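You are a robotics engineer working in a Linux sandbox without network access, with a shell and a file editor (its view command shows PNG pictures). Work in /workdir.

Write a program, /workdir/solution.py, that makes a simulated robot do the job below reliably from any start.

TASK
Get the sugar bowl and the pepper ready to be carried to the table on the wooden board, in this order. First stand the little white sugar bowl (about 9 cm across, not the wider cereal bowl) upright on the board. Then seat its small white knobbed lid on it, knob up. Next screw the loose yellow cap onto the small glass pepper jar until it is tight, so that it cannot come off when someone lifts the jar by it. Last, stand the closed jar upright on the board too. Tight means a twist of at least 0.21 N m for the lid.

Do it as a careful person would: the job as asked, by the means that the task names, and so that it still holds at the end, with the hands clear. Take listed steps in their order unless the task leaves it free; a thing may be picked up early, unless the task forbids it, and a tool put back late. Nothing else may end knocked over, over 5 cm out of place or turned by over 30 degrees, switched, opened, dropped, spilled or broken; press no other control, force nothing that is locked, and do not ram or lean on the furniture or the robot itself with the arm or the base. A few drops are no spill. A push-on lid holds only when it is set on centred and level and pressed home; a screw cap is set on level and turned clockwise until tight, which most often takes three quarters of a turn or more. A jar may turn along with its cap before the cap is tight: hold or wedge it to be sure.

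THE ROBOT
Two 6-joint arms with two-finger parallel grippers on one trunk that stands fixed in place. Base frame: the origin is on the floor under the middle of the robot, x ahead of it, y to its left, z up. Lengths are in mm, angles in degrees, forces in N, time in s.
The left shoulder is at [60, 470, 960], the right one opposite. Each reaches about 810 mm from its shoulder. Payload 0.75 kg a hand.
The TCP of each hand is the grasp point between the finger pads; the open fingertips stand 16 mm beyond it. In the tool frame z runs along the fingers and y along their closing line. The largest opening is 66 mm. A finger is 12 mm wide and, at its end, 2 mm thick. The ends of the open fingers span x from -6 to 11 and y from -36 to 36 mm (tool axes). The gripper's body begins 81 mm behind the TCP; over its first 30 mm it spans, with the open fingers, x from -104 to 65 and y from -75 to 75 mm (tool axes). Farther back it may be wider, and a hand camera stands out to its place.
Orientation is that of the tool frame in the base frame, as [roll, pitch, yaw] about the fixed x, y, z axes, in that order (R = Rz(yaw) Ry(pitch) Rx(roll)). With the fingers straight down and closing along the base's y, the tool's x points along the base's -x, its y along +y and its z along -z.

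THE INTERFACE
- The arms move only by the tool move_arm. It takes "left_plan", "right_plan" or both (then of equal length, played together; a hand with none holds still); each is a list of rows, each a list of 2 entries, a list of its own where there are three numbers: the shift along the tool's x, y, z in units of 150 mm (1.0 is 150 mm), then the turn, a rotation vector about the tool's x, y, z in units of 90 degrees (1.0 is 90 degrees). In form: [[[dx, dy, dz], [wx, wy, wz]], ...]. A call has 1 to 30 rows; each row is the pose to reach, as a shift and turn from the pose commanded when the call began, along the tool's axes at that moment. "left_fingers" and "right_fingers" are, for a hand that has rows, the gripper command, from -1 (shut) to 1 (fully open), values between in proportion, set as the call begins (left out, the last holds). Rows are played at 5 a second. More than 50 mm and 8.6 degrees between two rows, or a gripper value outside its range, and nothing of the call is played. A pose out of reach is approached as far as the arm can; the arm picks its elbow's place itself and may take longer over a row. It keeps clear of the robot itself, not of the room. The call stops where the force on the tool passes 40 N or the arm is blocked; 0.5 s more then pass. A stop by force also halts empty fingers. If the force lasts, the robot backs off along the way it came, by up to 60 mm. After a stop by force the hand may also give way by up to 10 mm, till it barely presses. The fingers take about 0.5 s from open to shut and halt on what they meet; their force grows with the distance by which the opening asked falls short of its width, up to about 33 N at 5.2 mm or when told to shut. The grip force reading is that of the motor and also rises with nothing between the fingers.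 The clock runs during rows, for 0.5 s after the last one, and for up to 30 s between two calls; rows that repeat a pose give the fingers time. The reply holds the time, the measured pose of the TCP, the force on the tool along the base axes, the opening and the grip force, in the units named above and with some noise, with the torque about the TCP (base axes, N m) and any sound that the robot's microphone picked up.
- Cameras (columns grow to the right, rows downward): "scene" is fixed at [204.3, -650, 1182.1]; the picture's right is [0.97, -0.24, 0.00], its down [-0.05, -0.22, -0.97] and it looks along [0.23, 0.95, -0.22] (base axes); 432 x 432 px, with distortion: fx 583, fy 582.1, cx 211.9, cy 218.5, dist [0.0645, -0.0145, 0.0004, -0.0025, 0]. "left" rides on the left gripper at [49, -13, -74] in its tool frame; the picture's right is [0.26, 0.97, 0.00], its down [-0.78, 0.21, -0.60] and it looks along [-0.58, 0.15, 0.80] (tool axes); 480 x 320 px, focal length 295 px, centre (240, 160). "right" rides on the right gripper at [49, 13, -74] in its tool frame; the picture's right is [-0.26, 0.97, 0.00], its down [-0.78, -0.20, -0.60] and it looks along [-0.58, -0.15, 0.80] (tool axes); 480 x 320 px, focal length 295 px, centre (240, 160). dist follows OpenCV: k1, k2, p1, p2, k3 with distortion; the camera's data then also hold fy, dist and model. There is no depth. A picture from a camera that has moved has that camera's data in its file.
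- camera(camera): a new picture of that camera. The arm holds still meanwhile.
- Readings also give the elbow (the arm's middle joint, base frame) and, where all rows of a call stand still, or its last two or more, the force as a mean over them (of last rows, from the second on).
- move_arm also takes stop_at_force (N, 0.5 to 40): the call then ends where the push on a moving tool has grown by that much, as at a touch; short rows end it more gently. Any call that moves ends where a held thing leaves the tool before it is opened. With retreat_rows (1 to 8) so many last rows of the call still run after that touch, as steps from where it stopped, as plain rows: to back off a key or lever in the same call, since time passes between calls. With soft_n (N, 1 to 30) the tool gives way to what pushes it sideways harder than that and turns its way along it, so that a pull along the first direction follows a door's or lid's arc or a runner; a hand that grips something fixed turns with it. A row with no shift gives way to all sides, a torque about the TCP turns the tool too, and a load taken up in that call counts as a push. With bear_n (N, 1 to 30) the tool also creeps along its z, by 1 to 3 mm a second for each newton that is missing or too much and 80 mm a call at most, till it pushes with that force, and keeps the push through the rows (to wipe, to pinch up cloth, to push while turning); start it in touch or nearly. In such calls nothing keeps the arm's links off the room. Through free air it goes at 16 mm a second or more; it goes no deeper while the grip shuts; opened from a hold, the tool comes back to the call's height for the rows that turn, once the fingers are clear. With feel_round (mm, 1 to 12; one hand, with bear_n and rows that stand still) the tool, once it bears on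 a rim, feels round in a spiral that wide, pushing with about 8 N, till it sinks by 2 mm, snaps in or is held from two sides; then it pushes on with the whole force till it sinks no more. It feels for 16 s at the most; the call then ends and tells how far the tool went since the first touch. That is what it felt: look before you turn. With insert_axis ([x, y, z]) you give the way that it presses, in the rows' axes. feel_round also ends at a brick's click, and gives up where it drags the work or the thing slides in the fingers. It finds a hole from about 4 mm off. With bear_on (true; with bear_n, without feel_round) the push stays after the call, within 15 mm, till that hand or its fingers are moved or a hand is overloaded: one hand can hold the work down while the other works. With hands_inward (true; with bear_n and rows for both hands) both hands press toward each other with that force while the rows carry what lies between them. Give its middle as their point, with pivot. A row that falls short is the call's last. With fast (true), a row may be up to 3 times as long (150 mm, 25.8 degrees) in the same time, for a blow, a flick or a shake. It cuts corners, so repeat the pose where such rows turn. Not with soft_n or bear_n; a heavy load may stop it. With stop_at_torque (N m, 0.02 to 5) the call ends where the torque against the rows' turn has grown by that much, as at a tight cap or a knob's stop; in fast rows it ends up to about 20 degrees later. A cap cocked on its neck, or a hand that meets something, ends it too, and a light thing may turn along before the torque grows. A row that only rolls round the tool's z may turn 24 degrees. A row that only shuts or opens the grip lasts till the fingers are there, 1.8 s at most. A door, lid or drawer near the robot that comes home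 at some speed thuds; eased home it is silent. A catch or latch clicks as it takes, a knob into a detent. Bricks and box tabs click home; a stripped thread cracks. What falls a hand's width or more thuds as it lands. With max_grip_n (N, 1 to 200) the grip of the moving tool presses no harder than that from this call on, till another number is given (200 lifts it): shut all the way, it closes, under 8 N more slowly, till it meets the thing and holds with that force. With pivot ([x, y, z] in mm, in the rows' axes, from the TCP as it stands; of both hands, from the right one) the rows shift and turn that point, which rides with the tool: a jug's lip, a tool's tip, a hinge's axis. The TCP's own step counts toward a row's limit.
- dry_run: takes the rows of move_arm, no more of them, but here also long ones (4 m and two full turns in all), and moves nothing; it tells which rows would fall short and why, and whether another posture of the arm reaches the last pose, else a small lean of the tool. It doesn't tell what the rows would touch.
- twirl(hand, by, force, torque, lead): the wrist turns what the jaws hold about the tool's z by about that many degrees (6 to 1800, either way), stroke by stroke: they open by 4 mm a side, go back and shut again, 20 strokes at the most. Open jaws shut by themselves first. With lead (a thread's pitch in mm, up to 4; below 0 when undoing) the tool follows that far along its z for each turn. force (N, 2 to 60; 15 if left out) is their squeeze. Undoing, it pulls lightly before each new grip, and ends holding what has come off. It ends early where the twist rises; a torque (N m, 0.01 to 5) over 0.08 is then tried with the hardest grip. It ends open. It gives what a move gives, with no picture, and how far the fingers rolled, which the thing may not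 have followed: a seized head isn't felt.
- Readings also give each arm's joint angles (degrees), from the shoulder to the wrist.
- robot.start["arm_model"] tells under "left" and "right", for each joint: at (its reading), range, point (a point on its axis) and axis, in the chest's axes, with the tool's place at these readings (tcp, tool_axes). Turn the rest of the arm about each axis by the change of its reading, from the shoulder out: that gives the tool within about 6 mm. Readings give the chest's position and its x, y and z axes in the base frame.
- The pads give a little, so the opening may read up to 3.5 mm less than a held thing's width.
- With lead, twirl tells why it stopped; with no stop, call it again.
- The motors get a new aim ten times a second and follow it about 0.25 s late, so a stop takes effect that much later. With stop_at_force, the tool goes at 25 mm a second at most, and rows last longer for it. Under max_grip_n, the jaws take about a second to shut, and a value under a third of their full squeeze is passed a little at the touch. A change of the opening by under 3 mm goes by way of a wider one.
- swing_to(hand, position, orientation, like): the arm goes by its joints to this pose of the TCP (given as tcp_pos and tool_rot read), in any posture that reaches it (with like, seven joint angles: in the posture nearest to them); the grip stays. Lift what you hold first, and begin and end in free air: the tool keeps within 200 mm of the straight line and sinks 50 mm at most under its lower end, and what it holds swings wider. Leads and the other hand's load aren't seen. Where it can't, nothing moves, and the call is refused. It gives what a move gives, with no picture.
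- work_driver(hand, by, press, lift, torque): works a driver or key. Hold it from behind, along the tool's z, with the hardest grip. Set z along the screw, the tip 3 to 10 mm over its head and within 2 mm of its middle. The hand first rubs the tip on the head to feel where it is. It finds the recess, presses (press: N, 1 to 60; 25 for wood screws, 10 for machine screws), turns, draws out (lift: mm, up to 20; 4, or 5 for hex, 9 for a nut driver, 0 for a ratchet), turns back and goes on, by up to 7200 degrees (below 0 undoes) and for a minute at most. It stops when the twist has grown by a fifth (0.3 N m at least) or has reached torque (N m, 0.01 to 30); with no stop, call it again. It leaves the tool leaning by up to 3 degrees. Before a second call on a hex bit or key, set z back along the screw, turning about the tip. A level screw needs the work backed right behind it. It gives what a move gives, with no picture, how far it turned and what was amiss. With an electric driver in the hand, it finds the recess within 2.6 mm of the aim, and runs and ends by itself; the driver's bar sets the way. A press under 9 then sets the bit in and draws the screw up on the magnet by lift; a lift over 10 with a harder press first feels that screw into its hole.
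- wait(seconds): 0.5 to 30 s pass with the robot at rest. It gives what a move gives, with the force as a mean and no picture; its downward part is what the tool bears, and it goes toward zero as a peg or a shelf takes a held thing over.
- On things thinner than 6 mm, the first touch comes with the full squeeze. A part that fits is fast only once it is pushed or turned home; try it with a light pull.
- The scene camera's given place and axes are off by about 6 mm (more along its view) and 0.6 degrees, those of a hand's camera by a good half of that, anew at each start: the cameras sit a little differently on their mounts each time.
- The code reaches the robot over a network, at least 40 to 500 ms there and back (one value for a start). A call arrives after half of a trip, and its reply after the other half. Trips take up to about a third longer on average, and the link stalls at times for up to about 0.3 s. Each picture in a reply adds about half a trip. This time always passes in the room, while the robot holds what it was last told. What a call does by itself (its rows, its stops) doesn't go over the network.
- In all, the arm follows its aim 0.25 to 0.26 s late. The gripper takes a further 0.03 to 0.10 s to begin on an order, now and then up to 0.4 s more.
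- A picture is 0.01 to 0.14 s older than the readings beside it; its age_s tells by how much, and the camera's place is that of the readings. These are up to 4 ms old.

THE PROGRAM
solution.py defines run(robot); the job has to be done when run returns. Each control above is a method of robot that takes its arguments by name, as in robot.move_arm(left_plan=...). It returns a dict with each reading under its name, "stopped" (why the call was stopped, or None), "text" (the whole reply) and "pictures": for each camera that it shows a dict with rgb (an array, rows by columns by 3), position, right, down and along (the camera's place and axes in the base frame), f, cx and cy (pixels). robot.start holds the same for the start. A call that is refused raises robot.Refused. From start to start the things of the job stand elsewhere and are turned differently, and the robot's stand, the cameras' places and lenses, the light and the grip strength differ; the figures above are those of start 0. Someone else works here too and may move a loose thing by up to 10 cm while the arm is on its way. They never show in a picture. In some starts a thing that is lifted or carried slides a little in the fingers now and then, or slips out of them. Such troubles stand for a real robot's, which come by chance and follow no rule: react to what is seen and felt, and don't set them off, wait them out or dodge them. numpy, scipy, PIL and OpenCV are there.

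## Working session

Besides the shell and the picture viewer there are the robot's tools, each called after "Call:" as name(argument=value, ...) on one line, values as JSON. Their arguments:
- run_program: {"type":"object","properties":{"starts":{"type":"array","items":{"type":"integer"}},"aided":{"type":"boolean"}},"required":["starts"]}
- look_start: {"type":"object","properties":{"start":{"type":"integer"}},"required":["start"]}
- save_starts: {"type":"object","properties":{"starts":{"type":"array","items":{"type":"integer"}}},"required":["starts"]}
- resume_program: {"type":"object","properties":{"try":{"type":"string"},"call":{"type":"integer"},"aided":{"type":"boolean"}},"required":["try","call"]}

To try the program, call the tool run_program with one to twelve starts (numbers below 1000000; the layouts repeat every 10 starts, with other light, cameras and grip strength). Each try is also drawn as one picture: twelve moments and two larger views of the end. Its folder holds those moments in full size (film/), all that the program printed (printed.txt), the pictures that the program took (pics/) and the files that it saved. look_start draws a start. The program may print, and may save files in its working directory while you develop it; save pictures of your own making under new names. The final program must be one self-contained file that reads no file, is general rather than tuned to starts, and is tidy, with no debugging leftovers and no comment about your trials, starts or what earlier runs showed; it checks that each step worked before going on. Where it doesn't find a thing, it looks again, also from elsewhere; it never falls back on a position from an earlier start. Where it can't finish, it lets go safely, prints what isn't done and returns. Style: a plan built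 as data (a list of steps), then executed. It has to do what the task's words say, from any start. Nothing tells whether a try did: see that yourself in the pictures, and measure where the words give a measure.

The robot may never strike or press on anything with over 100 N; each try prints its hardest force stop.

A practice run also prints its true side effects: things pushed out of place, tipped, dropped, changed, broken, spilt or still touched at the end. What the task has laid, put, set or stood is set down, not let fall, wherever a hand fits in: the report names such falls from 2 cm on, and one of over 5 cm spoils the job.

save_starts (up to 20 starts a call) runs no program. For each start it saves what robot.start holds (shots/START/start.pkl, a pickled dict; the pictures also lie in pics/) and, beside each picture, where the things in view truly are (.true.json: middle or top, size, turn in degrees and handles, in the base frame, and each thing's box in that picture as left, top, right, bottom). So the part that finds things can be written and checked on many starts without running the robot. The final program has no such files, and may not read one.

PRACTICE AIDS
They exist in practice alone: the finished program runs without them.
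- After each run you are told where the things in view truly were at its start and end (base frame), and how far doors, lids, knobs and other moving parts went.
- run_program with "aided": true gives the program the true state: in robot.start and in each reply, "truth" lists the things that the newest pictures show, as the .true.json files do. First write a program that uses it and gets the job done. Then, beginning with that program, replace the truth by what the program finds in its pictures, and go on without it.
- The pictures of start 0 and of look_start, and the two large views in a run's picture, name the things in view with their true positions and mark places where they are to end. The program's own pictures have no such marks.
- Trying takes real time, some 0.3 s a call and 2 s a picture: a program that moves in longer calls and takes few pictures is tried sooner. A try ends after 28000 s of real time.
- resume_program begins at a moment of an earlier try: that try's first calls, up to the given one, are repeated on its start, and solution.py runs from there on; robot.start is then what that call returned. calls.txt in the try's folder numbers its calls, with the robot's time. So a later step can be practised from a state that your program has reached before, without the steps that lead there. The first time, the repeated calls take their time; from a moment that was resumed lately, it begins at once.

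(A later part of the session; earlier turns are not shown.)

```bash
cd /workdir; cat parts/30_views.py parts/40_things.py
```

```text
# ---------------------------------------------------------------- pictures and calibration

COUNTER_GUESS = 850.0
MAP_ORIGIN, MAP_SIZE = np.array([200, -480]), (520, 1080)      # the counter from above, 1 mm a pixel
PATCH = 11
FINGER = np.array([(x, y, z) for xs, ys, z in (((-3, 8), (0, 2), 17), ((-26, 21), (6, 27), -45)) for x in xs for y in ys])
FINGER_BASE = np.array([(x, y, z) for x in (-20, 23) for y in (4, 28) for z in (-37, -66)])
ERROR_SPREAD = np.r_[np.tile([0.8, 0.2, 0.2, 2, 2, 3, 3.5, 3.5, 3.5, 0.35, 0.35, 0.35], 2), 3]


class View:
    """A picture of a hand's camera with the camera's true pose."""

    def __init__(self, arm, picture):
        self.arm, self.joints, self.opening, self.rgb = arm, arm.joints, arm.width, picture["rgb"]
        self.lens = np.array([[picture["f"], 0, picture["cx"] - 0.5], [0, picture["f"], picture["cy"] - 0.5], [0, 0, 1]])
        self.place(arm.errors)
        colour = self.rgb.astype(np.float32)
        self.grey = np.log(colour.mean(2) + 10)
        soft = cv2.blur(colour, (7, 7))
        pale = (soft.mean(2) > 60) & (soft.min(2) > 0.73 * soft.max(2))
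        self.pale = cv2.erode(pale.astype(np.uint8), np.ones((5, 5), np.uint8))

    def place(self, errors):
        self.position, self.axes = self.arm.camera_pose(self.joints, errors)

    def project(self, points):
        local = (points - self.position) @ self.axes @ self.lens.T
        return local[..., :2] / np.maximum(local[..., 2:], 1.0)

    def sample(self, image, points):
        """The values of an image of this view at a list or a table of points."""
        pixels = self.project(points).astype(np.float32)
        return cv2.remap(image, pixels.reshape(-1, *pixels.shape[-2:]), None, cv2.INTER_LINEAR).reshape(pixels.shape[:-1])

    def onto(self, pixels, z):
        """Where the rays of these pixels meet the level plane at height z."""
        rays = np.c_[pixels, np.ones(len(pixels))] @ np.linalg.inv(self.lens).T @ self.axes.T
        return self.position + rays * (z - self.position[2]) / rays[:, 2:]

    @cached_property
    def clear(self):
        """Where the hand's own fingers don't hide the room."""
        tcp, tool = self.arm.pose(self.joints)
        fingers = np.zeros(self.grey.shape, np.uint8)
        for side, part in product((-1, 1), (FINGER, FINGER_BASE)):
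            corners = tcp + (part + [0, self.opening / 2, 0]) * [1, side, 1] @ tool.T
            cv2.fillConvexPoly(fingers, cv2.convexHull(self.project(corners).astype(np.int32)), 1)
        return (cv2.dilate(fingers, np.ones((9, 9), np.uint8)) == 0).astype(np.float32)

    @cached_property
    def colour(self):
        """The picture with the counter's grey made 1."""
        counter = self.rgb[(self.pale > 0) & (self.clear > 0)]
        return cv2.GaussianBlur(self.rgb / np.float32(np.median(counter, 0) if len(counter) > 500 else 150), (0, 0), 0.7)

    @cached_property
    def cues(self):
        """How much each pixel looks like each material, from 0 to 1."""
        red, green, blue = self.colour.transpose(2, 0, 1)
        light, warm = self.colour.mean(2), (red - blue) / (red + 0.05)
        spots = cv2.morphologyEx(cv2.GaussianBlur(self.grey, (0, 0), 0.6), cv2.MORPH_BLACKHAT, np.ones((5, 5), np.uint8))
        spots = cv2.medianBlur(cv2.blur(spots, (5, 5)), 5)
        spots = spots / np.median(np.r_[spots[(self.pale > 0) & (self.clear > 0)], 0.02])
        yellow = ramp((green - blue) / (red + 0.05), 0.42, 0.55) * ramp(warm, 0.55, 0.7) * ramp(light, 0.2, 0.35)
        neutral = ramp(np.abs(warm), 0.2, 0.12) * ramp(light, 0.35, 0.6)
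        return {"yellow": yellow, "stone": neutral * ramp(spots, 0.4, 0.7), "china": neutral * ramp(spots, 0.75, 0.35),
                "wood": ramp(warm, 0.22, 0.34) * ramp(light, 0.35, 0.5) * ramp(green / (red + 0.05), 0.4, 0.5) * (1 - yellow),
                "pepper": np.maximum(ramp(light, 0.65, 0.4), ramp(spots, 2.5, 5))}

    def from_above(self, image, z, reach=2.2):
        """An image of this view laid onto the map at height z, and where it is known."""
        corner = np.r_[MAP_ORIGIN, z] - self.position
        warp = self.lens @ self.axes.T @ np.c_[np.eye(3)[:, :2], corner]
        x, y = np.ogrid[:MAP_SIZE[0], :MAP_SIZE[1]]
        near = np.hypot(x + corner[0], y + corner[1]) < -reach * corner[2]
        ahead = warp[2, 0] * x + warp[2, 1] * y + warp[2, 2] > 30
        flags = cv2.INTER_LINEAR | cv2.WARP_INVERSE_MAP
        inside = cv2.warpPerspective(np.ones(image.shape[:2], np.float32), warp, MAP_SIZE, flags=flags) > 0.99
        return cv2.warpPerspective(image, warp, MAP_SIZE, flags=flags), inside & (near & ahead).T

    def speckle(self, z):
        """The counter's speckle from above, and where whole patches of it show."""
        blur = max(0.3, 0.5 * self.lens[0, 0] / (self.position[2] - z))
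        layers, known = self.from_above(np.dstack([cv2.GaussianBlur(self.grey, (0, 0), blur), self.pale]), z)
        mask = (known & (layers[..., 1] > 0.99)).astype(np.float32)
        fine = cv2.GaussianBlur(layers[..., 0], (0, 0), 0.8)
        coarse = cv2.GaussianBlur(fine * mask, (0, 0), 4) / (cv2.GaussianBlur(mask, (0, 0), 4) + 1e-6)
        return (fine - coarse) * mask, cv2.erode(mask, np.ones((2 * PATCH + 1,) * 2, np.uint8), borderValue=0) > 0


def ramp(value, none, full):
    return np.clip((value - none) / (full - none), 0, 1)


def peak_offset(before, peak, after):
    return (before - after) / (2 * (before + after - 2 * peak) - 1e-9)


def match_speckle(first, second, radius):
    """Pairs of map points that show the same speckle in two views from above, or None."""
    both, edge = first[1] & second[1], PATCH + radius + 1
    both[:edge] = both[-edge:] = both[:, :edge] = both[:, -edge:] = False
    step = int(max(7, np.sqrt(both.sum() / 70)))
    pairs = []
    for y, x in np.argwhere(both[::step, ::step]) * step:
        patch, field = (image[y - r:y + r + 1, x - r:x + r + 1]
                        for image, r in ((first[0], PATCH), (second[0], PATCH + radius)))
        likeness = cv2.matchTemplate(field, patch, cv2.TM_CCOEFF_NORMED)
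        _, best, _, (i, j) = cv2.minMaxLoc(likeness)
        if best > 0.55 and 0 < min(i, j) and max(i, j) < 2 * radius:
            pairs.append([[x, y], [x + i - radius + peak_offset(*likeness[j, i - 1:i + 2]),
                                   y + j - radius + peak_offset(*likeness[j - 1:j + 2, i])]])
    if len(pairs) < 12:
        return None
    pairs = np.array(pairs, float)
    agree = cv2.findHomography(pairs[:, 0], pairs[:, 1], cv2.RANSAC, 1.5 if radius > 5 else 0.7)[1]
    return pairs[agree.ravel() > 0] + MAP_ORIGIN if agree is not None and agree.sum() >= 12 else None


def calibrate(arms, views, counter):
    """Fit the arms' errors and the counter's height so that all views agree on the speckle.

    Gives the height and the typical disagreement in pixels."""
    def apply(values):
        for arm, errors in zip(arms, values[:24].reshape(2, 12)):
            arm.errors = errors.copy()
        for view in views:
            view.place(view.arm.errors)
        return COUNTER_GUESS + values[24]

    def disagreement(values):
        z = apply(values)
        return [(b.project(a.onto(in_a, z)) - in_b).ravel() for a, b, in_a, in_b in matches]

    def cost(values):
        misses = np.concatenate(disagreement(values))
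        weight = np.sqrt(6 * len(views) / len(misses)) / 0.3       # a view's points share its reading's noise
        return np.r_[weight * misses / np.sqrt(1 + np.abs(misses) / 0.7), values / ERROR_SPREAD]

    values = np.r_[arms[0].errors, arms[1].errors, counter - COUNTER_GUESS]
    for radius in (36, 12, 3):
        z = apply(values)
        speckles, matches = [view.speckle(z) for view in views], []
        for i, j in zip(*np.triu_indices(len(views), 1)):
            pairs = match_speckle(speckles[i], speckles[j], radius)
            if pairs is not None:
                points = np.dstack([pairs, np.full(pairs.shape[:2], z)])
                matches.append((views[i], views[j], views[i].project(points[:, 0]), views[j].project(points[:, 1])))
        if not all(any(view.arm is arm for pair in matches for view in pair[:2]) for arm in arms):
            return counter, np.inf
        values = least_squares(cost, values, x_scale=ERROR_SPREAD, max_nfev=12).x
    return apply(values), np.median(np.abs(np.concatenate(disagreement(values))))


# ---------------------------------------------------------------- finding things

class Shape:
    """A round thing, from the (radius, height) corners of its section and the material of some discs in it.

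    It counts as seen where the share `least_match` of its outline shows."""

    def __init__(self, name, corners, material, discs, least_match):
        self.name, self.material, self.discs, self.least_match = name, material, discs, least_match
        corners = np.array(corners, float)
        self.radius, self.height = corners.max(0)
        along = np.r_[0, np.cumsum(np.linalg.norm(np.diff(corners, axis=0), axis=1))]
        r, z = (gaussian_filter1d(np.interp(np.arange(0, along[-1], 0.5), along, c), 1, mode="nearest") for c in corners.T)
        slope = np.arctan2(-np.gradient(r), np.gradient(z))[:, None]
        angle = np.radians(np.arange(0, 361, 3))
        ring = np.stack([np.cos(angle), np.sin(angle), 0 * angle], -1)
        self.points = r[:, None, None] * ring + z[:, None, None] * UP
        self.normals = np.cos(slope)[..., None] * ring + np.sin(slope)[..., None] * UP
        self.solid = cv2.fillPoly(np.zeros((440, 440), np.uint8), [np.round(4 * np.c_[r, z + 1]).astype(np.int32)], 1)

    def outline(self, eye):
        """The points and normals of the edges that show from `eye`, all in the shape's own axes."""
        surface = np.concatenate([self.points, self.normals], -1)
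        facing = np.sum(self.normals * (eye - self.points), -1)
        found = []
        for a, b in ((np.s_[:-1], np.s_[1:]), (np.s_[:, :-1], np.s_[:, 1:])):
            turns = facing[a] * facing[b] < 0
            share = (facing[a][turns] / (facing[a][turns] - facing[b][turns]))[:, None]
            found.append(surface[a][turns] * (1 - share) + surface[b][turns] * share)
        found = np.vstack(found)
        found = found[np.unique(np.round(found[:, :3] / 2.5), axis=0, return_index=True)[1]]
        points, normals = found[:, :3], found[:, 3:]
        rays = (eye - points) / np.linalg.norm(eye - points, axis=1, keepdims=True)
        way = (points + 0.5 * normals)[:, None] + rays[:, None] * np.arange(1, 100, 1.5)[:, None]
        cells = np.clip(np.round(4 * np.array([way[..., 2] + 1, span(way, [0, 0])])).astype(int), 0, 439)
        shows = ~self.solid[cells[0], cells[1]].any(1)
        return points[shows], normals[shows]


BOWL = Shape("sugar bowl", [(0, 0), (27, 0), (29, 4), (36, 12), (42, 22), (44.5, 33), (43.5, 42), (40.5, 51), (37.6, 57),
                            (38.5, 60), (39, 62.5), (38, 64.3), (36.5, 65), (35, 64.3), (34, 62.5), (33.5, 58), (36.5, 50),
                            (40.5, 33), (38, 23), (25, 7), (0, 6)], "china", [(44.5, 36), (39, 62.5), (34, 62.5)], 0.35)
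LID = Shape("sugar bowl's lid", [(0, 0), (32, 0), (32, 7), (38.5, 7), (39.2, 8.5), (38.5, 10), (26, 14.5), (9, 18), (5.3, 21),
                                 (5.3, 25), (8.5, 28), (9.7, 31.5), (8.3, 34.5), (5, 35.7), (0, 36)],
            "china", [(39.2, 8.5), (9.7, 31.5)], 0.55)
JAR = Shape("pepper jar", [(0, 0), (21.5, 0), (21.5, 72), (20, 77), (17, 81), (17, 96), (16, 100), (13.7, 100), (13.7, 74.5),
                          (19.5, 66), (19.5, 60), (0, 60)],
            "pepper", [(21.5, 68), (17, 90), (16, 99)], 0.28)
CAP = Shape("yellow cap", [(0, 0), (19.3, 0), (19.3, 17), (18.3, 18), (0, 18)], "yellow", [(19.3, 17), (19.3, 3)], 0.42)
CLOSED_JAR = Shape("closed pepper jar", [(0, 0), (21.5, 0), (21.5, 70), (20, 75), (17, 79), (17, 85.5), (19.3, 85.5),
                                         (19.3, 102.5), (18.3, 103.5), (0, 103.5)], "pepper", [(21.5, 68)], 0.28)
CEREAL_BOWL = Shape("cereal bowl", [(0, 0), (35, 0), (58, 22), (70, 45), (75, 67), (73, 68), (71, 66), (66, 45), (54, 24), (32, 6), (0, 5)],
                    "china", [(75, 67), (71, 67)], 0.33)
JARS = (JAR, CLOSED_JAR)


@dataclass
class Pose:
    """Where a round thing is: the middle of its foot, its axis, and the share of its outline that was seen there."""
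    foot: np.ndarray
    axis: np.ndarray
    match: float = 0.0

    def at(self, height):
        return self.foot + height * self.axis

    def axes(self):
        across = np.cross(self.axis, [1.0, 0, 0])
        across /= np.linalg.norm(across)
        return np.c_[np.cross(across, self.axis), across, self.axis]


def edge_evidence(view, shape, pose, pivot, reach):
    """For each point of the outline: how edge-like the picture is across it, every half pixel up to `reach`
    on both sides, and how far the point moves across for a shift or a tilt of the shape."""
    axes = pose.axes()
    points, normals = shape.outline((view.position - pose.foot) @ axes)
    points, normals = pose.foot + points @ axes.T, normals @ axes.T
    if not len(points):
        return np.zeros((0, 4 * reach + 1)), np.zeros((0, 5))
    pixels = view.project(points)
    along = view.project(points + 0.1 * np.cross(normals, points - view.position) / 100) - pixels
    along /= np.linalg.norm(along, axis=1, keepdims=True) + 1e-9
    across = along @ [[0, 1], [-1, 0]]
    moves = list(np.eye(3)) + [np.radians(np.cross(axis, points - pivot)) for axis in np.eye(3)[:2]]
    rates = np.transpose([np.sum((view.project(points + move) - pixels) * across, 1) for move in moves])
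    grid = (pixels[:, None, None] + across[:, None, None] * np.arange(-reach - 1, reach + 1.1, 0.5)[:, None, None]
            + along[:, None, None] * np.arange(-3.0, 4, 1.5)[:, None]).astype(np.float32)
    layers = np.dstack([np.log(view.colour + 0.1), view.clear])
    strips = cv2.remap(layers, grid.reshape(len(grid), -1, 2), None, cv2.INTER_LINEAR).reshape(*grid.shape[:3], 4).mean(2)
    known = np.minimum(strips[:, 4:, 3], strips[:, :-4, 3]) > 0.99
    step = np.linalg.norm(strips[:, 4:, :3] - strips[:, :-4, :3], axis=-1)
    strength = step / (step + 0.2)
    usual = np.sum(strength * known, 1, keepdims=True) / np.maximum(known.sum(1, keepdims=True), 1)
    keep = known[:, 2 * reach] & ((points - view.position) @ view.axes[:, 2] > 20)
    return ((strength - usual) * known)[keep], rates[keep]


def fit(shape, views, pose, spread, pivot=0.0):
    """The pose near `pose` whose outline lies best on the views' edges.

    `spread` tells how far it may be off: along x, y, z and tilted about x and y, round its axis' point at `pivot`."""
    spread, random, moved = np.array(spread, float), np.random.default_rng(0), np.zeros(5)
    for reach, scale in ((24, 1.0), (8, 0.3), (8, 0.1)):
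        centre = pose.at(pivot)
        evidence, rates = (np.vstack(part) for part in zip(*(edge_evidence(v, shape, pose, centre, reach) for v in views)))
        if len(rates) < 25:
            return Pose(pose.foot, pose.axis)
        rows, best, width = np.arange(len(rates)), np.zeros(5), scale * spread
        for blur in np.geomspace(6 * scale + 0.5, 0.5, 6):
            smooth = gaussian_filter1d(evidence, blur, axis=1)
            smooth[:, [0, -1]] = 0
            trials = best + width * random.normal(size=(400, 5))
            cells = np.clip(np.round(2 * (trials @ rates.T + reach)).astype(int), 0, 4 * reach)
            score = smooth[rows, cells].sum(1) - 0.3 * np.sum(((moved + trials) / (spread + 1e-9)) ** 2, 1)
            elite = trials[np.argsort(score)[-16:]]
            best, width = elite.mean(0), np.maximum(elite.std(0), 0.4 * width)
        moved += best
        axis = turn([*best[3:], 0]) @ pose.axis
        pose = Pose(centre + best[:3] - pivot * axis, axis)
    peaks = evidence.argmax(1) / 2 - reach - rates @ best
    return Pose(pose.foot, pose.axis, np.sum((np.abs(peaks) < 1.5) & (evidence.max(1) > 0.08)) / max(len(peaks), 80))


def shows_jar(view, pose):
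    """Whether a view from the side has dark pepper at the jar's place, and a glinting neck or the cap over it."""
    near = np.degrees(np.arctan2(*(view.position - pose.foot)[1::-1]))
    front = np.array([direction(near + angle) for angle in range(-50, 51, 5)])
    detail = cv2.blur(np.abs(cv2.GaussianBlur(view.grey, (0, 0), 0.8) - cv2.GaussianBlur(view.grey, (0, 0), 2.5)), (5, 5))
    bands = ((21, range(57, 67), view.colour.mean(2) < 0.57),
             (16, range(80, 99, 2), (detail > 0.02) | (view.cues["yellow"] > 0.5)))
    for radius, heights, looks_right in bands:
        share = view.sample(looks_right * view.clear, np.array([pose.at(height) + radius * front for height in heights])).mean()
        note('  band', share)
        if share < 0.42:
            return False
    return True


def track(shape, pose, before, after):
    """Where the pattern of a held thing has slid from `pose` in the view `before` to the same hand's view `after`.

    It may slide between the fingers and swing about their closing line."""
    tcp, tool = before.arm.pose(before.joints)
    points, normals = (part[::3].reshape(-1, 3) @ pose.axes().T for part in (shape.points, shape.normals))
    points += pose.foot
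    rays = (before.position - points) / np.linalg.norm(before.position - points, axis=1, keepdims=True)
    points = points[(np.sum(rays * normals, 1) > 0.25) & (before.sample(before.clear, points) > 0.99)]

    def moved(points, motions):
        swings = turn(motions[:, 2:] * tool[:, 1])
        return tcp + (points - tcp) @ swings.transpose(0, 2, 1) + (motions[:, :2] @ tool.T[::2])[:, None]

    random, best, width = np.random.default_rng(0), np.zeros(3), np.array([8.0, 6, 12])
    for blur in np.geomspace(6, 1.5, 6):
        first, second = (cv2.GaussianBlur(view.grey, (0, 0), blur) - cv2.GaussianBlur(view.grey, (0, 0), 3 * blur)
                         for view in (before, after))
        motions = best + width * random.normal(size=(400, 3))
        known, seen = before.sample(first, points), before.sample(second * after.clear, moved(points, motions))
        likeness = seen @ known / (np.linalg.norm(seen, axis=1) * np.linalg.norm(known) + 1e-9)
        elite = motions[np.argsort(likeness)[-16:]]
        best, width = elite.mean(0), np.maximum(elite.std(0), 0.4 * width)
    foot, top = moved(np.array([pose.foot, pose.at(1)]), best[None])[0]
    note('  track', best, likeness.max())
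    return Pose(foot, top - foot, likeness.max())


def summed_map(views, z, layers_of):
    """The sum over the views of some layers on the map at height z; the last layer counts the views."""
    total = 0
    for view in views:
        layers, known = view.from_above(np.dstack([view.cues[layers_of], np.log(view.colour[..., 2] + 0.1), view.clear]).astype(np.float32), z)
        known = cv2.erode((known & (layers[..., 2] > 0.99)).astype(np.float32), np.ones((5, 5), np.uint8))
        gx, gy = (cv2.Sobel(cv2.GaussianBlur(layers[..., 1], (0, 0), 0.8), -1, *order, scale=1 / 8) for order in ((1, 0), (0, 1)))
        size = gx * gx + gy * gy + 0.03 ** 2
        total += np.dstack([layers[..., 0], (gx * gx - gy * gy) / size, 2 * gx * gy / size, known]) * known[..., None]
    return total


def likely_places(shape, views, level, area, count=2):
    """The places in an area at which the views best show the shape's circles, filled with its material."""
    y, x = np.mgrid[-80:81, -80:81].astype(np.float32)
    distance, angle, filled, edged = np.hypot(x, y), np.arctan2(y, x), 0, 0
    for radius, height in shape.discs:
        material, even, odd, seen = summed_map(views, level + height, shape.material).transpose(2, 0, 1)
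        disc, ring = (distance < radius).astype(np.float32), np.exp(-(distance - radius) ** 2 / 3)
        mean = lambda layer, kernel, size: cv2.filter2D(layer, -1, kernel) / (cv2.filter2D(seen, -1, size) + 0.5 * size.sum())
        filled += mean(material, disc, disc)
        edged += mean(even, ring * np.cos(2 * angle), ring) + mean(odd, ring * np.sin(2 * angle), ring)
    score, places = filled * edged * area, []
    for _ in range(count):
        place = cv2.minMaxLoc(score)[3]
        places.append(np.r_[place + MAP_ORIGIN, level])
        cv2.circle(score, place, 12, 0, -1)
    return places


def extent(views, material, z):
    """The part of the map covered by the largest level surface of a material at height z."""
    cue, _, _, seen = summed_map(views, z, material).transpose(2, 0, 1)
    mask = (cv2.blur(cue, (9, 9)) > 0.6 * cv2.blur(seen, (9, 9)) + 0.1).astype(np.uint8)
    mask = cv2.morphologyEx(mask, cv2.MORPH_OPEN, np.ones((25, 25), np.uint8))
    outlines = cv2.findContours(mask, cv2.RETR_EXTERNAL, cv2.CHAIN_APPROX_SIMPLE)[0]
    surface = np.zeros_like(mask)
    if outlines:
        cv2.fillConvexPoly(surface, cv2.convexHull(max(outlines, key=cv2.contourArea)), 1)
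    return surface > 0
```

```bash
cd /workdir; cat parts/50_handling.py
```

```text
# ---------------------------------------------------------------- handling

BOARD_THICKNESS = 22
WORKING_DEPTH = 270     # from the counter's front edge; other things stand behind that
MARGIN = 16             # what hands and loads keep sideways from other things
MOST_TILT = 87          # a hand that is tilted more would land on its camera
MAP = np.dstack(np.meshgrid(*(MAP_ORIGIN[i] + np.arange(MAP_SIZE[i]) for i in range(2))))


def box(xs, ys, zs):
    edges = (np.linspace(*ends, int(np.ptp(ends) / 15) + 2) for ends in (xs, ys, zs))
    return np.stack(np.meshgrid(*edges), -1).reshape(-1, 3)


BODY = np.vstack([box((35, 65), (-35, 35), (-95, -62)), box((-25, 35), (-75, 75), (-110, -81)),
                  box((-110, -25), (-25, 25), (-120, -94)), box((-35, 35), (-40, 40), (-230, -125))])


def hand_points(opening):
    """Points all over the hand, in the tool's axes."""
    finger = np.vstack([FINGER[:4] + share * (FINGER[4:] - FINGER[:4]) for share in np.linspace(0, 1.6, 9)])
    return np.vstack([BODY] + [(finger + [0, opening / 2, 0]) * [1, side, 1] for side in (-1, 1)])


OPEN_HAND = hand_points(FULL_OPENING)


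@dataclass(frozen=True)
class Grip:
    """A way to pinch and carry a thing."""
    height: float       # of the pinch over the thing's foot
    offsets: tuple      # of the pinch from the thing's axis, along the closing line
    pad: tuple          # the place of the pinch in the tool's axes
    tilts: tuple        # of the hand, the best first
    swivels: tuple      # of the hand out of the arm's plane, the best first
    opening: float      # on the way in and out
    widths: tuple       # between which the fingers halt on it
    clearance: float    # under it on the way
    pace: float         # on the way, in mm a row


SOME_SWIVELS = (0, 15, -15, 30, -30, 45, -45)
ALL_SWIVELS = SOME_SWIVELS + (60, -60, 90, -90, 120, -120)
RIM_GRIP = Grip(58, (-36.3, 36.3), (2.5, 0, 7), (15, 25, 35, 45, 52), SOME_SWIVELS, 30, (1, 12), 22, 10)
KNOB_GRIP = Grip(31.5, (0,), (2.5, 0, 7), (10, 20, 30, 40, 50, 60), SOME_SWIVELS, 44, (13, 21), 10, 10)
JAR_GRIP = Grip(62, (0,), (2.5, 0, 5), (85, 75, 65, 55), SOME_SWIVELS, 66, (36, 45), 14, 5)
CAP_GRIP = Grip(11, (0,), (0, 0, 10), (0, 15, 30, 45), ALL_SWIVELS, 60, (33, 41), 10, 8)
GRIPS = {BOWL: RIM_GRIP, LID: KNOB_GRIP, JAR: JAR_GRIP, CLOSED_JAR: JAR_GRIP, CAP: CAP_GRIP}


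def look_up(layer, points):
    """A map's values under some points."""
    cells = np.clip(np.round(points[..., :2] - MAP_ORIGIN), 0, np.array(MAP_SIZE) - 1).astype(int)
    return layer[cells[..., 1], cells[..., 0]]


def headroom(terrain, points):
    """How far the points could sink before one of them touches the terrain."""
    return np.min(points[..., 2] - look_up(terrain, points), axis=-1)


def inset(area):
    """How far each point of the map lies inside an area."""
    return cv2.distanceTransform(area.astype(np.uint8), cv2.DIST_L2, 5)


class Counter:
    """What is known of the counter: its height and front edge, the board's area on the map and the pose of each thing."""

    def __init__(self):
        self.level, self.front, self.board, self.poses, self.hands = COUNTER_GUESS, None, None, {}, []
        self.doubts = []        # the places at which a hand didn't see what it came for

    def working_area(self):
        return (MAP[..., 0] > self.front) & (MAP[..., 0] < self.front + WORKING_DEPTH) | self.board

    def surface(self, point):
        return self.level + BOARD_THICKNESS * float(look_up(self.board, point))

    def ceiling(self):
        """A height well over all the things."""
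        return max([self.level + 140] + [pose.foot[2] + shape.height + 32 for shape, pose in self.poses.items()])

    def heights(self, *ignored):
        """The height of the board and of the things at each point of the map."""
        heights = (self.level + BOARD_THICKNESS * self.board).astype(np.float32)
        for shape, pose in self.poses.items():
            if shape not in ignored:
                under = span(MAP, pose.foot) < shape.radius
                heights[under] = np.maximum(heights[under], pose.foot[2] + shape.height)
        return heights

    def terrain(self, hand, *ignored):
        """The height that a hand has to keep over each point of the map."""
        heights = self.heights(*ignored)
        for other in self.hands:
            if other is not hand and other.held:
                tcp, tool = other.pose()
                points = tcp + hand_points(other.width) @ tool.T
                cells = np.clip(np.round(points[:, :2] - MAP_ORIGIN), 0, np.array(MAP_SIZE) - 1).astype(int)
                np.maximum.at(heights, (cells[:, 1], cells[:, 0]), points[:, 2])
        return cv2.dilate(heights, cv2.getStructuringElement(cv2.MORPH_ELLIPSE, (2 * MARGIN + 1,) * 2))

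    def spots(self, shape, on_board, cost):
        """The places at which a thing has room to stand, those of least `cost` first."""
        level = self.level + BOARD_THICKNESS * on_board
        room = inset(self.working_area() & (np.abs(self.heights(shape) - level) < 1))
        places = MAP[::15, ::15][room[::15, ::15] > shape.radius + 30]
        return [at_height(place, level) for place in places[np.argsort(cost(places))]]


class Hand(Arm):
    """An arm that looks at, takes, carries and sets down the things on the counter."""

    def __init__(self, robot, name, counter):
        super().__init__(robot, name)
        self.counter = counter
        self.held = self.hold = None        # the shape in the fingers, and its pose in the tool's axes
        self.first_view = None              # of a jar in the fingers, with its pose then
        counter.hands.append(self)

    # -------- moving the empty hand

    def free_height(self, tool):
        """The TCP's height at which the whole hand is over everything."""
        return self.counter.ceiling() - (OPEN_HAND @ tool[2]).min()

    def above(self, tcp, tool, extra=0):
        """The point raised over everything, and drawn toward the shoulder as far as the arm needs it."""
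        tcp, back = at_height(tcp, max(tcp[2], self.free_height(tool) + extra)), -direction(self.heading(tcp))
        return next((tcp + d * back for d in range(0, 150, 10) if self.posture(tcp + d * back, tool) is not None), tcp)

    def rise(self, extra=0):
        tcp, tool = self.pose()
        if tcp[2] < self.free_height(tool) + extra - 8:
            self.go(self.above(tcp, tool, extra), step=30)

    def travel(self, tcp, tool):
        """Go over everything to a pose; the more the hand tilts on the way, the lower its fingers swing."""
        extra = 70 * (abs(lean(-tool[:, 2]) - lean(-self.pose()[1][:, 2])) / 90) ** 2
        self.rise(extra)
        high = self.above(tcp, tool, extra)
        self.swing(high, tool)
        if np.linalg.norm(high - tcp) > 5:
            self.go(tcp, tool)

    def park(self):
        tcp = np.array([280, 400 * self.side, self.counter.level + 250])
        if np.linalg.norm(self.pose()[0] - tcp) > 25:
            self.travel(tcp, self.facing(tcp))

    # -------- looking

    def look(self):
        return View(self, self.robot.camera(camera=self.name)["pictures"][self.name])

    def look_around(self, point):
        """Views of a point through the open fingers, from three sides; beside a busy hand, the fingers stay over it."""
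        views, crowded = [], any(hand.held for hand in self.counter.hands)
        for roll in (-55, 55, 0):
            for tilt in (0, 15, 30, 45, 60):
                tool = self.facing(point, tilt, roll)
                sight = UP * 100 if crowded else tool @ self.mount[0]
                tcp = point + sight * max((self.free_height(tool) - point[2]) / max(sight[2], 1), 0.3)
                if span(tcp, point) < 250 and self.posture(tcp, tool) is not None:
                    self.travel(tcp, tool)
                    views.append(self.look())
                    break
        if not views:
            raise Trouble(f"the {self.name} hand can't look at {np.round(point)}")
        return views

    # -------- taking

    def pinch(self, grip, point, tilt, swivel, offset):
        tool = tool_axes(self.heading(point) + swivel, tilt)
        return point + tool @ ([0, offset, 0] - np.array(grip.pad)), tool

    def pinches(self, grip, point, terrain):
        """The (tilt, swivel, offset) with which the hand can come in to a point and lift from it, the best first."""
        choices = sorted((i + j + k / 2, tilt, swivel, offset) for i, tilt in enumerate(grip.tilts)
                         for j, swivel in enumerate(grip.swivels) for k, offset in enumerate(grip.offsets))
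        way_in = np.vstack([hand_points(grip.opening) - [0, 0, back] for back in (0, 30, 60)])
        for _, *choice in choices:
            tcp, tool = self.pinch(grip, point, *choice)
            if headroom(terrain, tcp + way_in @ tool.T) > 1 and self.posture(tcp + 30 * UP, tool) is not None:
                yield choice

    def way(self, shape, grip, goals):
        """The first of the goals to which this hand can move a thing, the pinch for it and the swivel there; or None."""
        terrain = self.counter.terrain(self, shape)
        firsts = list(self.pinches(grip, self.counter.poses[shape].at(grip.height), terrain))
        for goal in islice(goals, 25 if firsts else 0):
            for first, last in product(firsts, self.pinches(grip, goal + grip.height * UP, terrain)):
                if first[::2] == last[::2]:
                    return goal, first, last[1]
        return None

    def confirm(self, shape, pose):
        """The pose of a thing in front of the fingers, which must still be at its place."""
        view = self.look()
        if shape in JARS:       # its glass shows too faintly from the side for a fit
            seen = pose if shows_jar(view, pose) else None
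        else:
            seen = fit(shape, [view], pose, [3, 3, 2, 0, 0])
            note('  confirm', seen.match)
            seen = seen if seen.match > shape.least_match else None
        found_again = any(span(pose.foot, place) < 5 for place in self.counter.doubts)
        if seen is None and not found_again:
            self.counter.doubts.append(pose.foot)
            raise Trouble(f"the {shape.name} isn't where it was")
        return seen or pose

    def take(self, shape, grip, pinch):
        """Look at a thing from close by, then pinch it."""
        pose = self.counter.poses[shape]
        tcp, tool = self.pinch(grip, pose.at(grip.height), *pinch)
        self.travel(tcp - 60 * tool[:, 2], tool)
        for back, opening in ((60, FULL_OPENING), (28, grip.opening)):
            self.go(tcp - back * tool[:, 2], tool, within=3)
            if abs(self.width - opening) > 3:
                self.fingers(opening)
            seen = self.confirm(shape, pose)
            note('take', shape.name, pinch, 'shift', seen.foot - pose.foot, 'match', round(seen.match, 2)); self.robot.compare(shape, seen)
        tcp += seen.foot - pose.foot
        self.go(tcp, tool, step=8, within=1.5)
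        note('  at grasp', self.pose()[0] - tcp)
        self.hold_at(seen)
        self.held = shape
        self.fingers(0)
        note('  width', self.width, 'moved by grip', self.pose()[0] - tcp)
        if not grip.widths[0] < self.width < grip.widths[1]:
            self.let_go()
            raise Trouble(f"the {self.name} hand missed the {shape.name}")
        if shape in JARS:
            self.first_view = self.look(), self.load()

    # -------- carrying

    def hold_at(self, pose, joints=None):
        tcp, tool = self.pose(joints)
        self.hold = Pose((pose.foot - tcp) @ tool, pose.axis @ tool)

    def load(self):
        """The pose of the held thing."""
        tcp, tool = self.pose()
        return Pose(tcp + tool @ self.hold.foot, tool @ self.hold.axis)

    def check_load(self):
        """See how the held thing lies in the fingers now."""
        if self.held in JARS:
            view, before = self.first_view
            pose = track(self.held, before, view, self.look())
        else:
            view, before = self.look(), self.load()
            pose = fit(self.held, [view], before, [3, 3, 3, 5, 5], GRIPS[self.held].height)
        if pose.match > 0.3:
            self.hold_at(pose, view.joints)
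        note('  in hand', self.held.name, 'shift', pose.foot - before.foot, 'axis', pose.axis * 57.3, 'match', round(pose.match, 2), 'width', self.width); self.robot.compare(self.held, self.load())

    def swivel(self):
        """How far the hand is turned out of the arm's plane."""
        tool = self.pose()[1]
        return (np.degrees(np.arctan2(-tool[0, 1], tool[1, 1])) - self.heading(self.load().foot) + 180) % 360 - 180

    def holding_at(self, foot, swivel):
        """The pose of the hand in which the held thing stands upright at `foot`."""
        tool = self.pose()[1]
        axis = tool @ self.hold.axis
        righting = np.cross(axis, UP)
        tool = turn(lean(axis) * righting / (np.linalg.norm(righting) + 1e-9)) @ tool
        tool = tool @ turn([0, max(lean(-tool[:, 2]) - MOST_TILT, 0), 0])
        heading = np.degrees(np.arctan2(-tool[0, 1], tool[1, 1]))
        tool = turn((self.heading(foot) + swivel - heading) * UP) @ tool
        return foot - tool @ self.hold.foot, tool

    def carry(self, goal, swivel):
        """Bring the held thing to just over `goal`, by the way on which it stays lowest."""
        shape, grip, start, first = self.held, GRIPS[self.held], self.load().foot, self.swivel()
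        terrain, room = self.counter.terrain(self, shape), inset(self.counter.working_area())
        body = shape.points[::8, ::6].reshape(-1, 3) @ self.hold.axes().T
        points = np.vstack([hand_points(self.width), self.hold.foot + body])
        across, ways = np.cross(goal - start, UP) / (span(start, goal) + 1e-9), []
        for bend in range(-100, 101, 20):
            shares = np.linspace(0, 1, int((span(start, goal) + abs(bend)) / 10) + 2)
            feet = np.array([at_height(start + s * (goal - start) + np.sin(np.pi * s) * bend * across, self.counter.level)
                             for s in shares])
            poses = [self.holding_at(foot, first + s * (swivel - first)) for foot, s in zip(feet, shares)]
            lifts = np.array([grip.clearance - headroom(terrain, tcp + points @ tool.T) for tcp, tool in poses])
            lifts = np.max(lifts - 1.5 * span(feet[:, None], feet), axis=1)
            astray = np.maximum(shape.radius + 15 - look_up(room, feet), 0)
            ways.append((lifts.max() + abs(bend) / 3 + astray.max(),
                         [(tcp + lift * UP, tool) for (tcp, tool), lift in zip(poses, lifts)]))
        note('  carry cost', [round(w[0]) for w in ways], len(poses))
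        ways.sort(key=lambda way: way[0])
        poses = next((way for _, way in ways if all(self.posture(*pose) is not None for pose in way[1:-1:3])), ways[0][1])
        self.go(*poses[0], step=grip.pace, within=2.5)
        self.follow(self.through(poses[1:], grip.pace))

    def set_down(self, foot):
        """Lower the held thing onto what is under `foot`."""
        swivel = self.swivel()
        self.go(*self.holding_at(foot + 6 * UP, swivel), step=GRIPS[self.held].pace, within=1)
        note('  over', self.load().foot - foot, self.force)
        self.go(*self.holding_at(foot - 3 * UP, swivel), step=3)
        note('  down', self.load().foot - foot, self.force)
        self.counter.poses[self.held] = Pose(at_height(self.load().foot, foot[2]), UP)

    def put_back(self):
        """Set what the hand holds down where it was taken from."""
        if self.held and GRIPS[self.held].widths[0] < self.width < GRIPS[self.held].widths[1]:
            foot = self.counter.poses[self.held].foot
            if np.linalg.norm(self.load().foot - foot) > 7:
                self.carry(foot, self.swivel())
                self.set_down(foot)

    def let_go(self):
        """Open the fingers and draw them back."""
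        if self.held:
            self.fingers(GRIPS[self.held].opening)
            self.held = None
            tcp, tool = self.pose()
            self.go(tcp - 60 * tool[:, 2] + 5 * UP, tool, step=12)
        if self.width < FULL_OPENING - 3:
            self.fingers(FULL_OPENING)
```

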